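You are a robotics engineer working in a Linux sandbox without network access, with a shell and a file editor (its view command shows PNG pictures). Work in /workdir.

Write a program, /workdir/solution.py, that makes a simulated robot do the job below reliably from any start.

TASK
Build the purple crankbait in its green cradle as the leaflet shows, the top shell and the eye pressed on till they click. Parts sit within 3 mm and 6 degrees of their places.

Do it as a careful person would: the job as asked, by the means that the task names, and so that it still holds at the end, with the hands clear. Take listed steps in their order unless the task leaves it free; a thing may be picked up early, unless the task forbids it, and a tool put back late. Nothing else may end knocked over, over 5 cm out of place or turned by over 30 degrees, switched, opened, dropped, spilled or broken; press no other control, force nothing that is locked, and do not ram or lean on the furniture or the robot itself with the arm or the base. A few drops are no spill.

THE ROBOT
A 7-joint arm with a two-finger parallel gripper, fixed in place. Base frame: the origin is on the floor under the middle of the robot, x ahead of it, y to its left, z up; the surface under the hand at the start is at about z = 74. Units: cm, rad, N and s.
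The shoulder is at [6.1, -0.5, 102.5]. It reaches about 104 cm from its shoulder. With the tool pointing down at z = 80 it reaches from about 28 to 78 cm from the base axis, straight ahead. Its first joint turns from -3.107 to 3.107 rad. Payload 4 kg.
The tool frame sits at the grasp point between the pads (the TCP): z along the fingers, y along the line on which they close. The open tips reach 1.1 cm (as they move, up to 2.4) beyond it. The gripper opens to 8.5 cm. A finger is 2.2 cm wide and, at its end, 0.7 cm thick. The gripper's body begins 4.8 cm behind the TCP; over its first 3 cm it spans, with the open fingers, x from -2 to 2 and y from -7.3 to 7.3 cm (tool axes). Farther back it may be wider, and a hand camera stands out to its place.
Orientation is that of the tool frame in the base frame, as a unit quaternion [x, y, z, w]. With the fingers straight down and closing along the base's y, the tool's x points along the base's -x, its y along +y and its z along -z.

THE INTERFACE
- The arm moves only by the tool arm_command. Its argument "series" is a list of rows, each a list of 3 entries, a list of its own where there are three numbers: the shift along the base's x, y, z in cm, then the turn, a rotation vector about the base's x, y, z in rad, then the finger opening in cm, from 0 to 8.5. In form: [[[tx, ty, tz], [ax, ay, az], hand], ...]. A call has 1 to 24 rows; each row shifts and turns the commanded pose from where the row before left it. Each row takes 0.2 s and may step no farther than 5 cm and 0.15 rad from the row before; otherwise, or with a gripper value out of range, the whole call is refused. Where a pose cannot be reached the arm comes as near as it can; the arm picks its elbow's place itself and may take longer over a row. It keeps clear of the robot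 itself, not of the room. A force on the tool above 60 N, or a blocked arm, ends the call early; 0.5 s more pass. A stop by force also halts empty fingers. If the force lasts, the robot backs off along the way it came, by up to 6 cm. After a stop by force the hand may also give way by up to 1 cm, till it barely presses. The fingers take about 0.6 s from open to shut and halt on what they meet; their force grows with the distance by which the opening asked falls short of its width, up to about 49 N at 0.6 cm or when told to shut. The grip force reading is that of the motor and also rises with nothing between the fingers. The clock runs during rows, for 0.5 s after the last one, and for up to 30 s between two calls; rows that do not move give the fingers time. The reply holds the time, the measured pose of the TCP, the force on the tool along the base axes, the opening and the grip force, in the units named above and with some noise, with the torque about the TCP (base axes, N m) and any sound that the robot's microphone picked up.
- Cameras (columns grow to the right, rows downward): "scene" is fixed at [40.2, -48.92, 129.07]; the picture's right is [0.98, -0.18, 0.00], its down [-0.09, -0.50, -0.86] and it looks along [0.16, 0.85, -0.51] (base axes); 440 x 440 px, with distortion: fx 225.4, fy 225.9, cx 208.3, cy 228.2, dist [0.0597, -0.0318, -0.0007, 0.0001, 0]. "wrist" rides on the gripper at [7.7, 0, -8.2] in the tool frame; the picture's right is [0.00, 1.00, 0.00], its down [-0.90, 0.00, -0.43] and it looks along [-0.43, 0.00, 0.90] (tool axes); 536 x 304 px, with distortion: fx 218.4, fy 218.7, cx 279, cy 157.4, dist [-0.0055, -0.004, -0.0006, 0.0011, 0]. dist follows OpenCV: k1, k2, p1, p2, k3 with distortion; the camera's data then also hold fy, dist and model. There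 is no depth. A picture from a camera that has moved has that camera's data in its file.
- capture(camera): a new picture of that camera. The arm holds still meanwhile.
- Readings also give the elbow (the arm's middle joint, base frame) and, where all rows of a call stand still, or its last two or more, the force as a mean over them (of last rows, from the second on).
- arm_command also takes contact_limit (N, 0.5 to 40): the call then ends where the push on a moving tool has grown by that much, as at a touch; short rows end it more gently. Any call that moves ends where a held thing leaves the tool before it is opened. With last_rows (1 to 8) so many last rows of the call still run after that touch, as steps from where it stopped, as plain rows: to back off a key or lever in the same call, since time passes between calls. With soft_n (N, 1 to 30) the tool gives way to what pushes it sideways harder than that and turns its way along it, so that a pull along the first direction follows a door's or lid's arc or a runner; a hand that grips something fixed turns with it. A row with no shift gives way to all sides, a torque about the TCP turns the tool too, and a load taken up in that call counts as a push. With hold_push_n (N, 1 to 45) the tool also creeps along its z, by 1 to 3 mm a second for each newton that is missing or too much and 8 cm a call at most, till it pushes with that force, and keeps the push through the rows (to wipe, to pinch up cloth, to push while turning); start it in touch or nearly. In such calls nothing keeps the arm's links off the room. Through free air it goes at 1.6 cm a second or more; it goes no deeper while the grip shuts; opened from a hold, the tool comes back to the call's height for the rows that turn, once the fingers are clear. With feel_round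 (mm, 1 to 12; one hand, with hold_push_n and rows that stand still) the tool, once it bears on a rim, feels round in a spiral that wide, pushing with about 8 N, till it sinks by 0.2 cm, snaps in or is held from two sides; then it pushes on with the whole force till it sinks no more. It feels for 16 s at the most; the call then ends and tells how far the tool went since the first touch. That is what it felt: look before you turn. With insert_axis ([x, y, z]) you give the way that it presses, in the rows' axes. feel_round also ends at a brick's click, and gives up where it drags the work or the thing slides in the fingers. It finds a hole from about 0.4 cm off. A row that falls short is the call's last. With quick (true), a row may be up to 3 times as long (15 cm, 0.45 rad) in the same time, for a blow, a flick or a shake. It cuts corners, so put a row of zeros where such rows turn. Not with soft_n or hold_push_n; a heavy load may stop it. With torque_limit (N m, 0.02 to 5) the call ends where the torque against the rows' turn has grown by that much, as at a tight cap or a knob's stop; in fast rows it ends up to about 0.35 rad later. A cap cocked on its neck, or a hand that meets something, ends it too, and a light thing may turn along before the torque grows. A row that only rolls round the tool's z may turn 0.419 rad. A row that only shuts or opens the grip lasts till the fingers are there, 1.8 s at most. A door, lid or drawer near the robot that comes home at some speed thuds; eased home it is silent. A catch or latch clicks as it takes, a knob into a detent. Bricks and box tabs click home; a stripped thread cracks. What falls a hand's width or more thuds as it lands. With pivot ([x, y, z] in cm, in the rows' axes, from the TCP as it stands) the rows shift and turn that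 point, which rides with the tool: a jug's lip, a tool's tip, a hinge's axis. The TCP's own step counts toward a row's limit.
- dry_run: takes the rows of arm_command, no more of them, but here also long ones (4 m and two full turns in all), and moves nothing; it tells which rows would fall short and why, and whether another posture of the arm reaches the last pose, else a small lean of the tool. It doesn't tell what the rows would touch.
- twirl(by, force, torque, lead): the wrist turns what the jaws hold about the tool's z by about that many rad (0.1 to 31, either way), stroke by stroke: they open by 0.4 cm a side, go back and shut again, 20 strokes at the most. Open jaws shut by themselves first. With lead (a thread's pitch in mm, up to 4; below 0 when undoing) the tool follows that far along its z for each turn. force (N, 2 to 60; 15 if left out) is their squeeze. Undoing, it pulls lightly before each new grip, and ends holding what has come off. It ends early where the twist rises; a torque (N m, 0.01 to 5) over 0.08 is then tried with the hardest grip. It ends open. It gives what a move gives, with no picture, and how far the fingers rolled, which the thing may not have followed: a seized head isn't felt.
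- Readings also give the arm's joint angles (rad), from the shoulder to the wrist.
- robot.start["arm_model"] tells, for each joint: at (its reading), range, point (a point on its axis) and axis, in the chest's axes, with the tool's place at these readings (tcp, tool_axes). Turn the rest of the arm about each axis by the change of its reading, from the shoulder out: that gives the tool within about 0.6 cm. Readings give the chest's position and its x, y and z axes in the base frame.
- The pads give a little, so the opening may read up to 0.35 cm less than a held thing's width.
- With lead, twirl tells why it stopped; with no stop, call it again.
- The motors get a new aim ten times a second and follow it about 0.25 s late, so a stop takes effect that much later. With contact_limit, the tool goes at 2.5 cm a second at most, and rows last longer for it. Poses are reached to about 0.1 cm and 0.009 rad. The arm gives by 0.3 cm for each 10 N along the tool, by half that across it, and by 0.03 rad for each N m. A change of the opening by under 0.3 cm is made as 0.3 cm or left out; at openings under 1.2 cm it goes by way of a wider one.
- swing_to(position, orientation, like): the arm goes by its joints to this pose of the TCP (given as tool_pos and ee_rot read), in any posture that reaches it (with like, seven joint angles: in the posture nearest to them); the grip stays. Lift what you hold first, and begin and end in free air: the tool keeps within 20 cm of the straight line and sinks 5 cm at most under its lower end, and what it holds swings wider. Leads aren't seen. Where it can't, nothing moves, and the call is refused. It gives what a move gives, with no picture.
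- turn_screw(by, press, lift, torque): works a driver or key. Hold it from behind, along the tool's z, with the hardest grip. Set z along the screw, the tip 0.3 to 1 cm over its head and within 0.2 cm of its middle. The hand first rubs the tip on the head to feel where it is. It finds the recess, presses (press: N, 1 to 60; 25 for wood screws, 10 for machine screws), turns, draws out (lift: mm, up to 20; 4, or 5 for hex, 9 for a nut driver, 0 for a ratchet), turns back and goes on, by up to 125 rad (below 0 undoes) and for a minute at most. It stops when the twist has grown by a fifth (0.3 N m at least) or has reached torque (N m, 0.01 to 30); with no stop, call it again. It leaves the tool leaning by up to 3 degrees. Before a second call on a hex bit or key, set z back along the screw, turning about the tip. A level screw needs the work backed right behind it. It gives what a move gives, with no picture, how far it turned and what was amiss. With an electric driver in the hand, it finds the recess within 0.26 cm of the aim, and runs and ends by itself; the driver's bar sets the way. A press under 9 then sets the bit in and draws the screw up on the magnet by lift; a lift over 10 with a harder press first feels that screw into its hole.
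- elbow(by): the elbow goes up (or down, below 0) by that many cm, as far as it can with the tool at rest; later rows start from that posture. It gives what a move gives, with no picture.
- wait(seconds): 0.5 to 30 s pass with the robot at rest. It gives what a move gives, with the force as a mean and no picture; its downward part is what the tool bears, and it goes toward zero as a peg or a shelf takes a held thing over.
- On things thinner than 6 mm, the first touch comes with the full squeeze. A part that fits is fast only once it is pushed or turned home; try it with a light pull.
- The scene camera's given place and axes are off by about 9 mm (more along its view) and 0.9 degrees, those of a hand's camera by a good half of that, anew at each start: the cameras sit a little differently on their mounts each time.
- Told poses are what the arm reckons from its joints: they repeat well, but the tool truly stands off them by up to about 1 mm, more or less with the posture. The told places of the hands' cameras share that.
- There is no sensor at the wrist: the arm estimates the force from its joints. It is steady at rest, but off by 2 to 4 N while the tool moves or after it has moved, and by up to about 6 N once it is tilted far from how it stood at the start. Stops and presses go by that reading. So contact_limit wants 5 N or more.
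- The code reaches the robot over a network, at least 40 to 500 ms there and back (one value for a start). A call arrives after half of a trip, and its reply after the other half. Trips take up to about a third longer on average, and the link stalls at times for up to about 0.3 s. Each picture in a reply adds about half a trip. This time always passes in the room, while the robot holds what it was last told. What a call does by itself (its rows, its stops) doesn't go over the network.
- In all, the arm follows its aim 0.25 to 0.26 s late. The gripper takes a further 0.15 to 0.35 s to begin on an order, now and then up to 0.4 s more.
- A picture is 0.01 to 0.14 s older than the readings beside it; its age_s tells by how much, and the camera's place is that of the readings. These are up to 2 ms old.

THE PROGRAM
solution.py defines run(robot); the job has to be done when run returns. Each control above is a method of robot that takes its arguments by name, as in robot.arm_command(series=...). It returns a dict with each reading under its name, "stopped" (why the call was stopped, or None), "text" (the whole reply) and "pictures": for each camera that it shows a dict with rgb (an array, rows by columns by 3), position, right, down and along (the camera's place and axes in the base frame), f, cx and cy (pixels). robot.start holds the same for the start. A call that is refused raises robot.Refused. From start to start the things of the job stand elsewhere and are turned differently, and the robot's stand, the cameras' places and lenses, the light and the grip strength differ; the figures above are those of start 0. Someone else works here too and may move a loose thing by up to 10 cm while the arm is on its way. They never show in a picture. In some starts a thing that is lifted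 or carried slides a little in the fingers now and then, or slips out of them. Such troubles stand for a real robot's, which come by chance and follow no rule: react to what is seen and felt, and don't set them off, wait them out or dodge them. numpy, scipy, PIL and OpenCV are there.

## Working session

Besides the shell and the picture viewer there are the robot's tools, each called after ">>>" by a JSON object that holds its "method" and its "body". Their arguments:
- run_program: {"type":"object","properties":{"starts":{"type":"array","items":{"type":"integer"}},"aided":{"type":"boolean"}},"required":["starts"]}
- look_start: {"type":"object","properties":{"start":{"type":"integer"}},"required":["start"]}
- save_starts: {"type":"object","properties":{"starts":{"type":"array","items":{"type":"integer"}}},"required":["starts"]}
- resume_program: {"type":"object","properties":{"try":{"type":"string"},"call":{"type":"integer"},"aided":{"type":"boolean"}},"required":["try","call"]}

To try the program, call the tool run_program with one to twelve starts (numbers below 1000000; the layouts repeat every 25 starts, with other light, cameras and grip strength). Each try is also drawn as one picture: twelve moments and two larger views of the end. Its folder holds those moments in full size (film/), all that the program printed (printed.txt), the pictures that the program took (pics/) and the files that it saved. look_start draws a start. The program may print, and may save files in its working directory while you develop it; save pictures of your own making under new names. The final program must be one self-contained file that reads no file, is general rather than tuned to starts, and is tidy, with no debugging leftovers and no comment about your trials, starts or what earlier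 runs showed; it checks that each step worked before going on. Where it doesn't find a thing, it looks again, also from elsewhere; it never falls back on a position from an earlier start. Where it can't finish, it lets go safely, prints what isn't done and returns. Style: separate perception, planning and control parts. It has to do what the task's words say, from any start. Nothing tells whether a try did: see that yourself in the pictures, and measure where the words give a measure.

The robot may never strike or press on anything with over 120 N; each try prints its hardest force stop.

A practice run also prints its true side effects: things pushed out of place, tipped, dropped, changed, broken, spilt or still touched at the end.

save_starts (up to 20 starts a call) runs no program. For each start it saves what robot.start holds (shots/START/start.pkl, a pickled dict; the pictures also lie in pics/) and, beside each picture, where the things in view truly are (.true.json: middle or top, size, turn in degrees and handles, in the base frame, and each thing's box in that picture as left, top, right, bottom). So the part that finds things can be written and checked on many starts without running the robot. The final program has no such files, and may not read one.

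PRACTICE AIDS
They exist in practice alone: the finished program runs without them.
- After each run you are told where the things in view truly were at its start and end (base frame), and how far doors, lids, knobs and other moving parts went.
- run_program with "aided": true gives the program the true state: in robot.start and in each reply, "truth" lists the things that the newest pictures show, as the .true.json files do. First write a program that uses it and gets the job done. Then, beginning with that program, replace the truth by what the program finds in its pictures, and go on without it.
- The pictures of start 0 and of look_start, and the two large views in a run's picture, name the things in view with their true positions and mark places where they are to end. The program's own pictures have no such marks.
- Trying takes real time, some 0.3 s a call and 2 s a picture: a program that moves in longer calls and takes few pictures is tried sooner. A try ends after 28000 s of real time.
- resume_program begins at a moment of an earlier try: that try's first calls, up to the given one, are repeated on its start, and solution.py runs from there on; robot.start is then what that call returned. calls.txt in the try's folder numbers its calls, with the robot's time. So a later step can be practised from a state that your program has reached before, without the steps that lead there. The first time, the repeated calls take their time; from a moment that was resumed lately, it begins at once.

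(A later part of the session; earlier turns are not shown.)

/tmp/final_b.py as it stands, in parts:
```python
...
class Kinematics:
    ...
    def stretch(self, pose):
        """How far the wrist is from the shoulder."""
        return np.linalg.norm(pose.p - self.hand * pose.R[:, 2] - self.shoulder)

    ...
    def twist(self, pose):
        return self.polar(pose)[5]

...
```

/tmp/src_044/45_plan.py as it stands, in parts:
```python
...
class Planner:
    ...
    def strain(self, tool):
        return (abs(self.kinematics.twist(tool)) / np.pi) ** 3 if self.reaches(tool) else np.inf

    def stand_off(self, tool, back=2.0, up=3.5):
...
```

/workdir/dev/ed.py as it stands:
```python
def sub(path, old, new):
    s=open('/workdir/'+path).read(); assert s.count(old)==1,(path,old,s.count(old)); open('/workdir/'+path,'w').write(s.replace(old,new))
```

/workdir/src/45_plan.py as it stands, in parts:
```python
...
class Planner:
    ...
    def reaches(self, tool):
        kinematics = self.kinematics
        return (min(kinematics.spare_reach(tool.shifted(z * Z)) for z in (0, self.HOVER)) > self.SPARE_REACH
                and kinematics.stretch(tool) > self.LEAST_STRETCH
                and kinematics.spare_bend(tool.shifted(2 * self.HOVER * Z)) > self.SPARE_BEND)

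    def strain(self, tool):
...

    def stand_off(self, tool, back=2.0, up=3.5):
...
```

```bash
cd /workdir && python - <<'E'
exec(open('/workdir/dev/ed.py').read())
sub('src/45_plan.py',"""        return (abs(self.kinematics.twist(tool)) / np.pi) ** 3 if self.reaches(tool) else np.inf
""",'''        """How awkward a pose is, by the twist of the wrist and the folding of the arm."""
        if not self.reaches(tool):
            return np.inf
        folded = max(0, 1 - (self.kinematics.stretch(tool) - self.LEAST_STRETCH) / 8)
        return (abs(self.kinematics.twist(tool)) / np.pi) ** 3 + folded
''')
E
cat src/*.py > solution.py; python -c "import solution"; python -m pyflakes solution.py 2>/dev/null; awk 'length>120' solution.py; md5sum solution.py; cp solution.py /tmp/final_b.py; rm -rf /tmp/src_045; cp -r src /tmp/src_045; diff /tmp/final_a.py solution.py
```

```text
7b4702170aded3d283e20d6aad2a2dac  solution.py
868c868
<            [Pinch(Y, 0.3, 0.0), Pinch(X, 6.4, 0.2, (-0.7, 0, 0))],
---
>            [Pinch(Y, 0.3, 0.0), Pinch(X, 6.4, 0.1, (-0.7, 0, 0))],
894c894
<         self.attempts = self.vain_searches = 0
---
>         self.attempts = self.set_downs = self.vain_searches = 0
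1176c1176,1180
<         return (abs(self.kinematics.twist(tool)) / np.pi) ** 3 if self.reaches(tool) else np.inf
---
>         """How awkward a pose is, by the twist of the wrist and the folding of the arm."""
>         if not self.reaches(tool):
>             return np.inf
>         folded = max(0, 1 - (self.kinematics.stretch(tool) - self.LEAST_STRETCH) / 8)
>         return (abs(self.kinematics.twist(tool)) / np.pi) ** 3 + folded
1200a1205,1208
>         if shell is TOP_SHELL and self.site.shell_seated and pose.distance(neighbour) < 3:
>             # The fingers must not take the open shell along.
>             tip_z = np.clip(self.site.face_z + 0.15 - pose.p[2], tip_z, 0.3)
>         places, leans = [-2.8, -1.8, -3.8, -0.6, -4.8, 0.6], box((0,), range(-6, 7, 2), (0,))
1202,1204c1210,1211
<             leans = box(range(-35, 36, 7), range(-25, 51, 5), range(-6, 7, 3))
<         else:
<             leans = box((0,), range(-6, 7, 2), (0,))
---
>             # Toward its narrow ends there is room for a finger even where the shell lies against a wall.
>             places, leans = places + [3.5, 6.2, -6.2], box(range(-35, 36, 7), range(-25, 51, 5), range(-6, 7, 3))
1206c1213
<         for x in (-2.8, -1.8, -3.8, -0.6, -4.8, 0.6):
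---
>         for x in places:
1250a1258
>         topples = (2 if part.kind is LIP else 73) * DEG
1255c1263
<             costs = np.where(lean < 73 * DEG, 30 * lean, 90) + 25 * fall.clip(0) + 6 * (pitches - 10 * DEG) ** 2
---
>             costs = np.where(lean < topples, 30 * lean, 90) + 25 * fall.clip(0) + 6 * (pitches - 10 * DEG) ** 2
1265a1274,1280
>     def surest_grip(self, part, seating):
>         """Chooses between seating a fitting, turning it and moving it; detours lose favour as they are repeated."""
>         options = [(seating, 0), (self.turning_grip(part), part.set_downs // 4),
>                    (self.moving_grip(part), part.set_downs)]
>         return min((option for option in options if option[0]), key=lambda option: option[0].doubts + option[1],
>                    default=[None])[0]
> 
1579c1594
<             if not fits or not fits[0].good(0.7):
---
>             if not fits or not fits[0].good(0.92):
1740c1755
<         for grip in self.planner.shell_grips(shell, seat)[:3 if seat else 6]:
---
>         for grip in self.planner.shell_grips(shell, seat)[:3 if seat else None]:
1809a1825
>         part.set_downs += 1
1987,1988c2003
<             options = filter(None, [grip, self.planner.turning_grip(part), self.planner.moving_grip(part)])
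<             surest = min(options, key=lambda option: option.doubts, default=None)
---
>             surest = self.planner.surest_grip(part, grip)
```

>>> {"method": "run_program", "body": {"starts": [200,201,202,203,204,205,206,207,208,209,210,211]}}

```text
start 200: the program ran to its end; ended at 1073 s after 453 calls; force stops 0; side effects: none; picture: runs/045_start200/film.png
truly, at the start (base frame, cm): lure cradle middle [65.6, 19.2, 75.2], turned -175.0 degrees; open lure shell middle [66.6, 52.0, 76.7], turned 83.0 degrees; rattle ball middle [60.6, -2.6, 76.5], turned -4.0 degrees; rattle ball middle [60.3, -7.6, 76.5], turned -4.0 degrees; rattle ball middle [59.9, -12.6, 76.5], turned -4.0 degrees; lead ballast middle [72.4, -8.4, 76.7], turned -4.0 degrees; brass swivel middle [66.1, -2.9, 76.5], turned -4.0 degrees; brass swivel middle [65.8, -7.9, 76.5], turned -4.0 degrees; brass swivel middle [65.5, -12.9, 76.5], turned -4.0 degrees; diving lip middle [73.2, -14.9, 77.2], turned -4.0 degrees; top lure shell middle [74.8, 57.0, 75.9], turned 97.0 degrees; crankbait eye middle [61.9, -16.7, 76.3], turned -94.0 degrees; fittings board middle [67.4, -9.0, 75.2], turned -94.0 degrees
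truly, at the end (base frame, cm): lure cradle middle [65.6, 19.2, 75.2], turned -175.0 degrees; open lure shell middle [65.7, 19.2, 76.7], turned -175.0 degrees; brass swivel middle [73.9, 19.7, 77.2], turned 4.0 degrees; brass swivel middle [66.6, 21.6, 77.2], turned 94.0 degrees; brass swivel middle [57.7, 18.5, 77.2], turned -175.0 degrees; diving lip middle [73.4, 22.7, 77.2], turned 49.0 degrees; top lure shell middle [65.7, 19.2, 77.9], turned -175.0 degrees; crankbait eye middle [71.9, 19.5, 78.6], turned -87.0 degrees; crankbait leaflet middle [91.3, 10.8, 87.3], turned -88.0 degrees; shell board middle [73.2, 46.8, 75.3], turned -86.0 degrees; fittings board middle [67.4, -9.1, 75.2], turned -94.0 degrees
The crankbait is built.

start 201: the program ran to its end; ended at 1120 s after 458 calls; force stops 0; side effects: none; picture: runs/045_start201/film.png
truly, at the start (base frame, cm): lure cradle middle [53.8, -5.3, 75.2], turned -73.0 degrees; open lure shell middle [54.2, 26.3, 76.7], turned -110.0 degrees; rattle ball middle [51.2, -29.6, 76.5], turned 8.0 degrees; rattle ball middle [52.0, -34.6, 76.5], turned 8.0 degrees; rattle ball middle [52.7, -39.5, 76.5], turned 8.0 degrees; lead ballast middle [63.3, -27.8, 76.7], turned 8.0 degrees; lead ballast middle [64.0, -32.8, 76.7], turned 8.0 degrees; brass swivel middle [56.7, -28.8, 76.5], turned 8.0 degrees; brass swivel middle [57.4, -33.8, 76.5], turned 8.0 degrees; brass swivel middle [58.1, -38.7, 76.5], turned 8.0 degrees; diving lip middle [66.2, -39.1, 77.2], turned 8.0 degrees; top lure shell middle [62.6, 27.5, 76.4], turned 67.0 degrees; crankbait eye middle [55.4, -43.1, 76.3], turned -82.0 degrees
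truly, at the end (base frame, cm): lure cradle middle [53.8, -5.3, 75.2], turned -73.0 degrees; open lure shell middle [54.0, -5.3, 76.7], turned -73.0 degrees; brass swivel middle [51.8, 2.6, 77.2], turned 107.0 degrees; brass swivel middle [51.5, -4.9, 77.2], turned -163.0 degrees; brass swivel middle [56.4, -13.2, 77.2], turned -73.0 degrees; diving lip middle [48.8, 1.4, 77.2], turned 152.0 degrees; top lure shell middle [54.0, -5.3, 77.9], turned -73.0 degrees; crankbait eye middle [52.4, 0.7, 78.6], turned -163.0 degrees; shell board middle [57.1, 23.4, 75.3], turned -110.0 degrees; crankbait leaflet middle [85.5, -16.9, 87.3], turned -86.0 degrees; fittings board middle [59.3, -34.3, 75.2], turned -82.0 degrees
Trouble: the part slipped out of the fingers
The crankbait is built.

start 202: the program ran to its end; ended at 954 s after 411 calls; force stops 0; side effects: none; picture: runs/045_start202/film.png
truly, at the start (base frame, cm): lure cradle middle [47.4, -50.1, 75.2], turned -154.0 degrees; open lure shell middle [61.0, -21.3, 76.7], turned -166.0 degrees; rattle ball middle [24.9, -56.2, 76.5], turned -51.0 degrees; rattle ball middle [21.0, -59.4, 76.5], turned -51.0 degrees; rattle ball middle [17.1, -62.5, 76.5], turned -51.0 degrees; lead ballast middle [32.5, -65.8, 76.7], turned -51.0 degrees; lead ballast middle [28.6, -68.9, 76.7], turned -51.0 degrees; brass swivel middle [28.4, -60.6, 76.5], turned -51.0 degrees; brass swivel middle [24.5, -63.7, 76.5], turned -51.0 degrees; brass swivel middle [20.6, -66.8, 76.5], turned -51.0 degrees; diving lip middle [24.3, -73.9, 77.2], turned -51.0 degrees; top lure shell middle [65.7, -30.8, 76.5], turned -144.0 degrees; crankbait eye middle [15.4, -66.7, 76.3], turned -141.0 degrees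; fittings board middle [24.7, -65.6, 75.2], turned -141.0 degrees; shell board middle [62.7, -26.7, 75.3], turned -144.0 degrees
truly, at the end (base frame, cm): lure cradle middle [47.4, -50.1, 75.2], turned -154.0 degrees; open lure shell middle [47.5, -50.3, 76.7], turned -154.0 degrees; brass swivel middle [55.0, -46.9, 77.2], turned 25.0 degrees; brass swivel middle [47.4, -47.8, 77.2], turned 116.0 degrees; diving lip middle [53.3, -44.2, 77.2], turned 71.0 degrees; top lure shell middle [47.5, -50.3, 77.9], turned -154.0 degrees; crankbait eye middle [53.1, -47.8, 78.6], turned -63.0 degrees; crankbait leaflet middle [64.1, -65.0, 87.3], turned -133.0 degrees; shell board middle [62.7, -26.7, 75.3], turned -144.0 degrees; fittings board middle [24.8, -65.6, 75.2], turned -141.0 degrees
The crankbait is built.

start 203: the program ran to its end; ended at 969 s after 414 calls; force stops 0; side effects: none; picture: runs/045_start203/film.png
truly, at the start (base frame, cm): lure cradle middle [41.1, -48.3, 75.2], turned -61.0 degrees; open lure shell middle [50.5, -23.5, 76.5], turned 72.0 degrees; rattle ball middle [22.2, -56.0, 76.5], turned -48.0 degrees; rattle ball middle [18.5, -59.4, 76.5], turned -48.0 degrees; lead ballast middle [30.3, -65.1, 76.7], turned -48.0 degrees; lead ballast middle [26.6, -68.5, 76.7], turned -48.0 degrees; brass swivel middle [25.9, -60.2, 76.5], turned -48.0 degrees; brass swivel middle [22.2, -63.5, 76.5], turned -48.0 degrees; brass swivel middle [18.4, -66.8, 76.5], turned -48.0 degrees; diving lip middle [22.5, -73.7, 77.2], turned -48.0 degrees; top lure shell middle [64.3, -25.1, 76.5], turned -101.0 degrees; crankbait eye middle [13.2, -67.0, 76.3], turned -138.0 degrees; shell board middle [59.4, -24.1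, 75.3], turned -101.0 degrees
truly, at the end (base frame, cm): lure cradle middle [41.1, -48.3, 75.2], turned -61.0 degrees; open lure shell middle [41.3, -48.4, 76.7], turned -61.0 degrees; brass swivel middle [37.5, -41.1, 77.2], turned 119.0 degrees; brass swivel middle [38.8, -48.6, 77.2], turned -151.0 degrees; diving lip middle [34.9, -42.8, 77.2], turned 163.0 degrees; top lure shell middle [41.3, -48.4, 77.9], turned -61.0 degrees; crankbait eye middle [38.5, -42.9, 78.6], turned -131.0 degrees; crankbait leaflet middle [63.4, -62.8, 87.3], turned -134.0 degrees; fittings board middle [22.6, -65.4, 75.2], turned -138.0 degrees; shell board middle [59.4, -24.1, 75.3], turned -101.0 degrees
The crankbait is built.

start 204: the program ran to its end; ended at 1276 s after 557 calls; force stops 0; side effects: none; picture: runs/045_start204/film.png
truly, at the start (base frame, cm): lure cradle middle [65.8, 25.9, 75.2], turned 11.0 degrees; open lure shell middle [55.2, 67.5, 76.3], turned 126.0 degrees; rattle ball middle [60.1, 6.7, 76.5], turned -14.0 degrees; rattle ball middle [58.9, 1.8, 76.5], turned -14.0 degrees; rattle ball middle [57.6, -3.0, 76.5], turned -14.0 degrees; lead ballast middle [71.9, 3.7, 76.7], turned -14.0 degrees; brass swivel middle [65.5, 5.3, 76.5], turned -14.0 degrees; brass swivel middle [64.2, 0.5, 76.5], turned -14.0 degrees; brass swivel middle [63.0, -4.4, 76.5], turned -14.0 degrees; diving lip middle [70.3, -7.8, 77.2], turned -14.0 degrees; top lure shell middle [66.7, 54.8, 76.5], turned -112.0 degrees; crankbait eye middle [58.8, -7.4, 76.3], turned -104.0 degrees; towel tray middle [43.5, -45.7, 75.1], turned -90.0 degrees; fittings board middle [65.6, -0.9, 75.2], turned -104.0 degrees
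truly, at the end (base frame, cm): lure cradle middle [65.8, 25.9, 75.2], turned 11.0 degrees; open lure shell middle [66.0, 25.9, 76.7], turned 11.0 degrees; brass swivel middle [57.9, 24.5, 77.2], turned -168.0 degrees; brass swivel middle [65.2, 23.5, 77.2], turned -78.0 degrees; diving lip middle [58.9, 21.5, 77.2], turned -123.0 degrees; top lure shell middle [66.0, 25.9, 77.9], turned 12.0 degrees; crankbait eye middle [59.8, 24.9, 78.6], turned 77.0 degrees; fittings board middle [65.7, -0.8, 75.2], turned -104.0 degrees; crankbait leaflet middle [91.7, 32.9, 87.3], turned -90.0 degrees; shell board middle [62.1, 56.6, 75.3], turned -112.0 degrees
Trouble: the part slipped out of the fingers
The crankbait is built.

start 205: the program ran to its end; ended at 1046 s after 443 calls; force stops 0; side effects: none; picture: runs/045_start205/film.png
truly, at the start (base frame, cm): lure cradle middle [42.4, -49.1, 75.2], turned -31.0 degrees; open lure shell middle [78.3, -30.1, 76.7], turned -144.0 degrees; diving lip middle [28.1, -73.3, 77.2], turned -29.0 degrees; top lure shell middle [81.9, -37.5, 76.5], turned -149.0 degrees; shell board middle [81.0, -33.7, 75.3], turned -144.0 degrees
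truly, at the end (base frame, cm): lure cradle middle [42.4, -49.1, 75.2], turned -31.0 degrees; open lure shell middle [42.5, -49.3, 76.7], turned -31.0 degrees; brass swivel middle [35.6, -44.9, 77.2], turned 147.0 degrees; brass swivel middle [40.4, -50.6, 77.2], turned -121.0 degrees; brass swivel middle [49.5, -53.5, 77.2], turned -32.0 degrees; diving lip middle [34.2, -47.6, 77.2], turned -168.0 degrees; top lure shell middle [42.5, -49.3, 77.9], turned -31.0 degrees; crankbait eye middle [37.3, -45.9, 78.6], turned -121.0 degrees; fittings board middle [25.4, -65.5, 75.2], turned -119.0 degrees; crankbait leaflet middle [63.7, -67.6, 87.3], turned -133.0 degrees
The crankbait is built.

start 206: the program ran to its end; ended at 1151 s after 475 calls; force stops 0; side effects: none; picture: runs/045_start206/film.png
truly, at the start (base frame, cm): lure cradle middle [35.8, 58.8, 75.2], turned -121.0 degrees; open lure shell middle [6.9, 75.6, 76.2], turned -52.0 degrees; rattle ball middle [48.8, 38.8, 76.5], turned 32.0 degrees; rattle ball middle [51.5, 34.5, 76.5], turned 32.0 degrees; rattle ball middle [54.1, 30.3, 76.5], turned 32.0 degrees; lead ballast middle [59.1, 45.3, 76.7], turned 32.0 degrees; lead ballast middle [61.8, 41.1, 76.7], turned 32.0 degrees; brass swivel middle [53.5, 41.7, 76.5], turned 32.0 degrees; brass swivel middle [56.1, 37.5, 76.5], turned 32.0 degrees; brass swivel middle [58.8, 33.3, 76.5], turned 32.0 degrees; diving lip middle [66.3, 36.2, 77.2], turned 32.0 degrees; top lure shell middle [20.9, 78.4, 76.5], turned -34.0 degrees; crankbait eye middle [58.1, 28.1, 76.3], turned -58.0 degrees; fittings board middle [58.1, 37.5, 75.2], turned -58.0 degrees
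truly, at the end (base frame, cm): lure cradle middle [35.8, 58.8, 75.2], turned -121.0 degrees; open lure shell middle [35.7, 59.1, 76.7], turned -122.0 degrees; brass swivel middle [40.2, 65.9, 77.2], turned 58.0 degrees; brass swivel middle [34.4, 61.2, 77.2], turned 149.0 degrees; brass swivel middle [31.5, 52.1, 77.2], turned -122.0 degrees; diving lip middle [37.4, 67.3, 77.2], turned 104.0 degrees; top lure shell middle [35.7, 59.1, 77.9], turned -122.0 degrees; crankbait eye middle [39.1, 64.3, 78.6], turned -31.0 degrees; crankbait leaflet middle [48.2, 84.3, 87.3], turned -45.0 degrees; shell board middle [18.1, 74.3, 75.3], turned -34.0 degrees; fittings board middle [58.1, 37.6, 75.2], turned -58.0 degrees
The crankbait is built.

start 207: the program ran to its end; ended at 1160 s after 545 calls; force stops 0; side effects: none; picture: runs/045_start207/film.png
truly, at the start (base frame, cm): lure cradle middle [67.4, 9.0, 75.2], turned -175.0 degrees; open lure shell middle [64.1, 38.8, 76.6], turned 146.0 degrees; rattle ball middle [62.5, -6.2, 76.5], turned -4.0 degrees; rattle ball middle [62.1, -11.1, 76.5], turned -4.0 degrees; rattle ball middle [61.7, -16.1, 76.5], turned -4.0 degrees; lead ballast middle [74.7, -7.1, 76.7], turned -4.0 degrees; brass swivel middle [68.0, -6.6, 76.5], turned -4.0 degrees; brass swivel middle [67.2, -16.5, 76.5], turned -4.0 degrees; diving lip middle [75.0, -18.6, 77.2], turned -4.0 degrees; top lure shell middle [74.7, 47.3, 76.5], turned -58.0 degrees; crankbait eye middle [63.6, -20.3, 76.3], turned -94.0 degrees; fittings board middle [69.2, -12.7, 75.2], turned -94.0 degrees
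truly, at the end (base frame, cm): lure cradle middle [67.4, 9.0, 75.2], turned -175.0 degrees; open lure shell middle [67.4, 9.0, 76.7], turned -175.0 degrees; brass swivel middle [75.6, 9.6, 77.2], turned 5.0 degrees; brass swivel middle [68.3, 11.4, 77.2], turned 96.0 degrees; brass swivel middle [59.3, 8.4, 77.2], turned -175.0 degrees; diving lip middle [75.0, 12.6, 77.2], turned 50.0 degrees; top lure shell middle [67.4, 9.0, 77.9], turned -175.0 degrees; crankbait eye middle [73.6, 9.4, 78.6], turned -83.0 degrees; crankbait leaflet middle [96.6, 17.8, 87.3], turned -90.0 degrees; fittings board middle [69.4, -12.9, 75.2], turned -94.0 degrees; shell board middle [70.6, 44.8, 75.3], turned -59.0 degrees
Trouble: the part slipped out of the fingers
Trouble: the part slipped out of the fingers
Trouble: the fingers shut to 5.24 cm on a part 6.40 cm wide
The crankbait is built.

start 208: the program ran to its end; ended at 951 s after 409 calls; force stops 0; side effects: none; picture: runs/045_start208/film.png
truly, at the start (base frame, cm): lure cradle middle [56.4, -7.1, 75.2], turned 160.0 degrees; open lure shell middle [51.3, 19.6, 76.1], turned 178.0 degrees; rattle ball middle [45.2, -37.1, 76.5], turned 28.0 degrees; rattle ball middle [47.6, -41.5, 76.5], turned 28.0 degrees; rattle ball middle [49.9, -45.9, 76.5], turned 28.0 degrees; lead ballast middle [55.9, -31.3, 76.7], turned 28.0 degrees; lead ballast middle [58.3, -35.7, 76.7], turned 28.0 degrees; brass swivel middle [50.1, -34.5, 76.5], turned 28.0 degrees; brass swivel middle [52.4, -38.9, 76.5], turned 28.0 degrees; brass swivel middle [54.8, -43.3, 76.5], turned 28.0 degrees; diving lip middle [62.4, -40.9, 77.2], turned 28.0 degrees; top lure shell middle [65.1, 17.9, 76.5], turned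 -97.0 degrees; crankbait eye middle [53.7, -48.4, 76.3], turned -62.0 degrees; fittings board middle [54.4, -39.0, 75.2], turned -62.0 degrees
truly, at the end (base frame, cm): lure cradle middle [56.4, -7.1, 75.2], turned 159.0 degrees; open lure shell middle [56.6, -7.1, 76.7], turned 160.0 degrees; brass swivel middle [64.2, -10.1, 77.2], turned -20.0 degrees; brass swivel middle [48.9, -4.2, 77.2], turned 160.0 degrees; diving lip middle [64.9, -7.1, 77.2], turned 25.0 degrees; top lure shell middle [56.6, -7.1, 77.9], turned 159.0 degrees; crankbait eye middle [62.3, -9.4, 78.6], turned -111.0 degrees; crankbait leaflet middle [84.1, -4.1, 87.3], turned -91.0 degrees; shell board middle [60.1, 18.5, 75.3], turned -97.0 degrees; fittings board middle [54.3, -38.9, 75.2], turned -62.0 degrees
The crankbait is built.

start 209: the program ran to its end; ended at 1013 s after 400 calls; force stops 0; side effects: none; picture: runs/045_start209/film.png
truly, at the start (base frame, cm): lure cradle middle [64.7, -1.9, 75.2], turned 82.0 degrees; open lure shell middle [48.0, 18.2, 76.1], turned 163.0 degrees; rattle ball middle [52.2, -23.2, 76.5], turned -15.0 degrees; rattle ball middle [50.9, -28.0, 76.5], turned -15.0 degrees; rattle ball middle [49.6, -32.9, 76.5], turned -15.0 degrees; lead ballast middle [64.0, -26.4, 76.7], turned -15.0 degrees; lead ballast middle [62.7, -31.2, 76.7], turned -15.0 degrees; brass swivel middle [57.6, -24.6, 76.5], turned -15.0 degrees; brass swivel middle [56.3, -29.5, 76.5], turned -15.0 degrees; brass swivel middle [55.0, -34.3, 76.5], turned -15.0 degrees; diving lip middle [62.2, -37.8, 77.2], turned -15.0 degrees; top lure shell middle [62.5, 24.6, 76.5], turned 92.0 degrees; crankbait eye middle [50.7, -37.3,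 76.3], turned -105.0 degrees; fittings board middle [57.6, -30.9, 75.2], turned -105.0 degrees; crankbait leaflet middle [85.1, -0.5, 87.3], turned -92.0 degrees
truly, at the end (base frame, cm): lure cradle middle [64.7, -1.9, 75.2], turned 82.0 degrees; brass swivel middle [63.6, -10.1, 77.2], turned -98.0 degrees; brass swivel middle [67.0, -3.3, 77.2], turned -8.0 degrees; diving lip middle [66.6, -10.1, 77.2], turned -55.0 degrees; top lure shell middle [64.9, -1.9, 77.9], turned 82.0 degrees; crankbait eye middle [63.9, -8.0, 78.6], turned -8.0 degrees; crankbait leaflet middle [85.1, -0.5, 87.3], turned -92.0 degrees; fittings board middle [57.6, -30.9, 75.2], turned -105.0 degrees; shell board middle [56.1, 25.9, 75.3], turned -91.0 degrees
The crankbait is built.

start 210: the program ran to its end; ended at 966 s after 406 calls; force stops 0; side effects: none; picture: runs/045_start210/film.png
truly, at the start (base frame, cm): lure cradle middle [58.7, 9.2, 75.2], turned 28.0 degrees; open lure shell middle [51.6, 44.7, 76.4], turned -25.0 degrees; rattle ball middle [54.0, -10.6, 76.5], turned -4.0 degrees; rattle ball middle [53.7, -15.6, 76.5], turned -4.0 degrees; rattle ball middle [53.3, -20.6, 76.5], turned -4.0 degrees; lead ballast middle [66.2, -11.5, 76.7], turned -4.0 degrees; lead ballast middle [65.8, -16.5, 76.7], turned -4.0 degrees; brass swivel middle [59.5, -11.0, 76.5], turned -4.0 degrees; brass swivel middle [59.2, -16.0, 76.5], turned -4.0 degrees; brass swivel middle [58.8, -21.0, 76.5], turned -4.0 degrees; diving lip middle [66.6, -23.0, 77.2], turned -4.0 degrees; top lure shell middle [62.0, 31.5, 76.3], turned -155.0 degrees; crankbait eye middle [55.2, -24.7, 76.3], turned -94.0 degrees; fittings board middle [60.8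, -17.1, 75.2], turned -94.0 degrees
truly, at the end (base frame, cm): lure cradle middle [58.7, 9.2, 75.2], turned 28.0 degrees; open lure shell middle [58.9, 9.2, 76.7], turned 28.0 degrees; brass swivel middle [51.6, 5.5, 77.2], turned -152.0 degrees; brass swivel middle [59.0, 6.6, 77.2], turned -62.0 degrees; brass swivel middle [66.1, 13.0, 77.2], turned 28.0 degrees; diving lip middle [53.3, 3.0, 77.2], turned -108.0 degrees; top lure shell middle [58.9, 9.2, 77.9], turned 28.0 degrees; crankbait eye middle [53.3, 6.5, 78.6], turned -62.0 degrees; fittings board middle [60.8, -17.0, 75.2], turned -94.0 degrees; crankbait leaflet middle [85.2, 5.9, 87.3], turned -91.0 degrees; shell board middle [60.9, 37.2, 75.3], turned -89.0 degrees
The crankbait is built.

start 211: the program ran to its end; ended at 1009 s after 395 calls; force stops 0; side effects: none; picture: runs/045_start211/film.png
truly, at the start (base frame, cm): lure cradle middle [40.5, -45.5, 75.2], turned 105.0 degrees; open lure shell middle [55.5, -20.4, 76.6], turned 71.0 degrees; rattle ball middle [18.7, -57.3, 76.5], turned -45.0 degrees; lead ballast middle [27.4, -65.8, 76.7], turned -45.0 degrees; lead ballast middle [23.9, -69.4, 76.7], turned -45.0 degrees; brass swivel middle [22.6, -61.1, 76.5], turned -45.0 degrees; brass swivel middle [19.1, -64.7, 76.5], turned -45.0 degrees; brass swivel middle [15.6, -68.3, 76.5], turned -45.0 degrees; diving lip middle [20.2, -74.9, 77.2], turned -45.0 degrees; top lure shell middle [63.7, -31.6, 76.5], turned -126.0 degrees; crankbait eye middle [10.4, -68.8, 76.3], turned -135.0 degrees; fittings board middle [19.6, -66.6, 75.2], turned -135.0 degrees; shell board middle [59.6, -28.6, 75.3], turned -126.0 degrees; crankbait leaflet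 middle [60.5, -65.3, 87.3], turned -135.0 degrees
truly, at the end (base frame, cm): lure cradle middle [40.5, -45.5, 75.2], turned 105.0 degrees; open lure shell middle [40.6, -45.5, 76.7], turned 105.0 degrees; brass swivel middle [42.7, -53.5, 77.2], turned -75.0 degrees; brass swivel middle [43.1, -46.0, 77.2], turned 15.0 degrees; brass swivel middle [38.5, -37.7, 77.2], turned 105.0 degrees; diving lip middle [45.5, -52.4, 77.2], turned -29.0 degrees; top lure shell middle [40.6, -45.5, 77.9], turned 105.0 degrees; crankbait eye middle [42.1, -51.6, 78.6], turned -165.0 degrees; crankbait leaflet middle [60.5, -65.3, 87.3], turned -135.0 degrees; fittings board middle [19.6, -66.6, 75.2], turned -135.0 degrees; shell board middle [59.6, -28.6, 75.3], turned -126.0 degrees
The crankbait is built.
```

```bash
cd /workdir && md5sum solution.py /tmp/final_b.py && wc solution.py && ls runs | tail -15 && ls runs/045_start207
```

```text
7b4702170aded3d283e20d6aad2a2dac  solution.py
7b4702170aded3d283e20d6aad2a2dac  /tmp/final_b.py
  2108  12007 103411 solution.py
044_start114
044_start116
044_start119
045_start200
045_start201
045_start202
045_start203
045_start204
045_start205
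045_start206
045_start207
045_start208
045_start209
045_start210
045_start211
calls.txt
film
film.png
pics
printed.txt
solution.py
```

View /workdir/runs/045_start207/film.png

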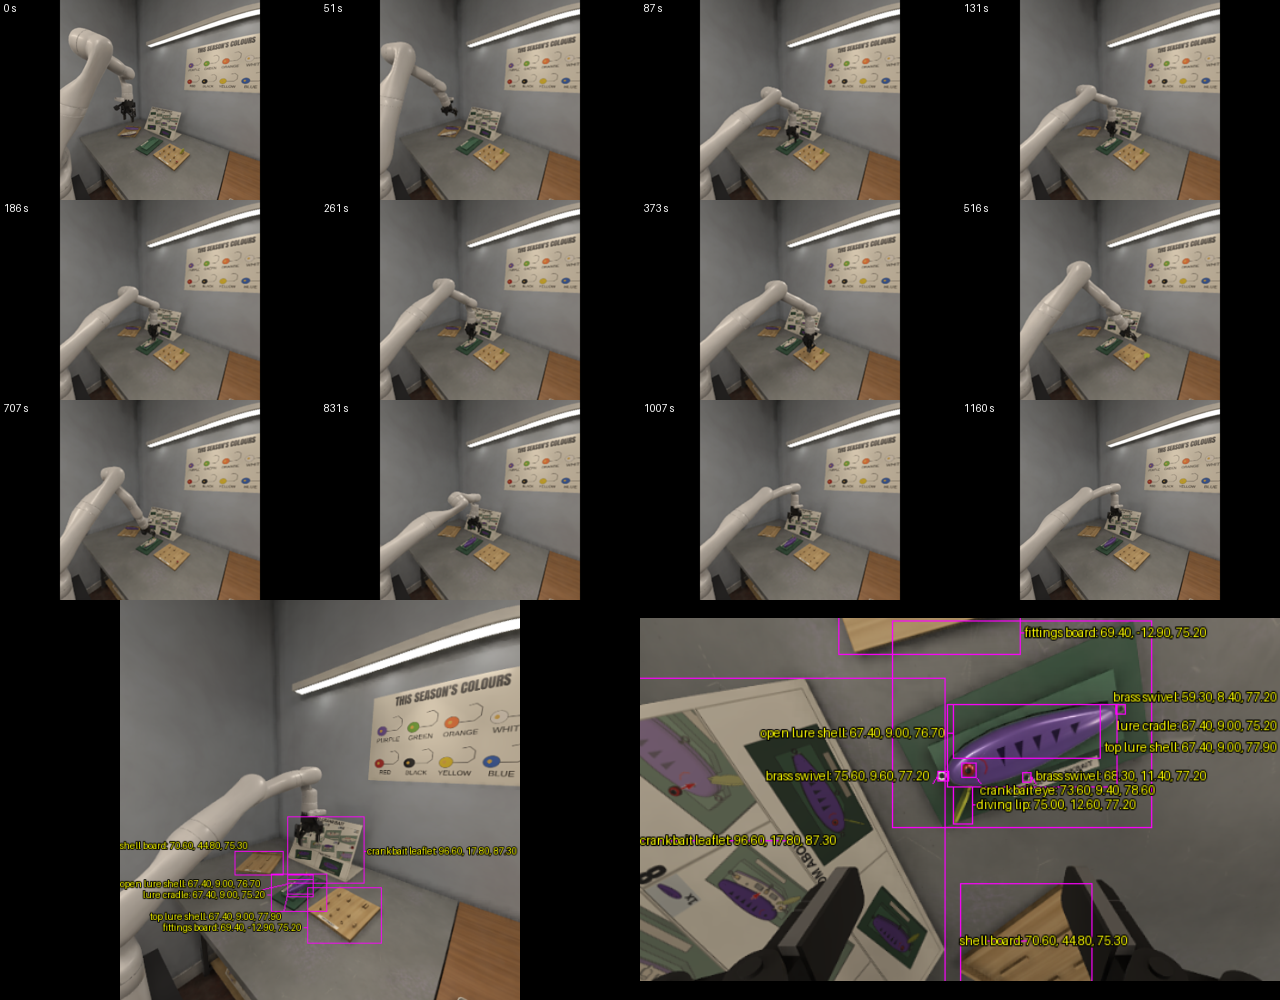

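```bash
cd /workdir && cat runs/045_start207/printed.txt | tail -40; grep -n -i -E "start [0-9]|trial|debug|earlier run|open\(|pickle|np\.load|imwrite|truth" solution.py
```

```text
Trouble: the part slipped out of the fingers
Trouble: the part slipped out of the fingers
Trouble: the fingers shut to 5.24 cm on a part 6.40 cm wide
The crankbait is built.
```

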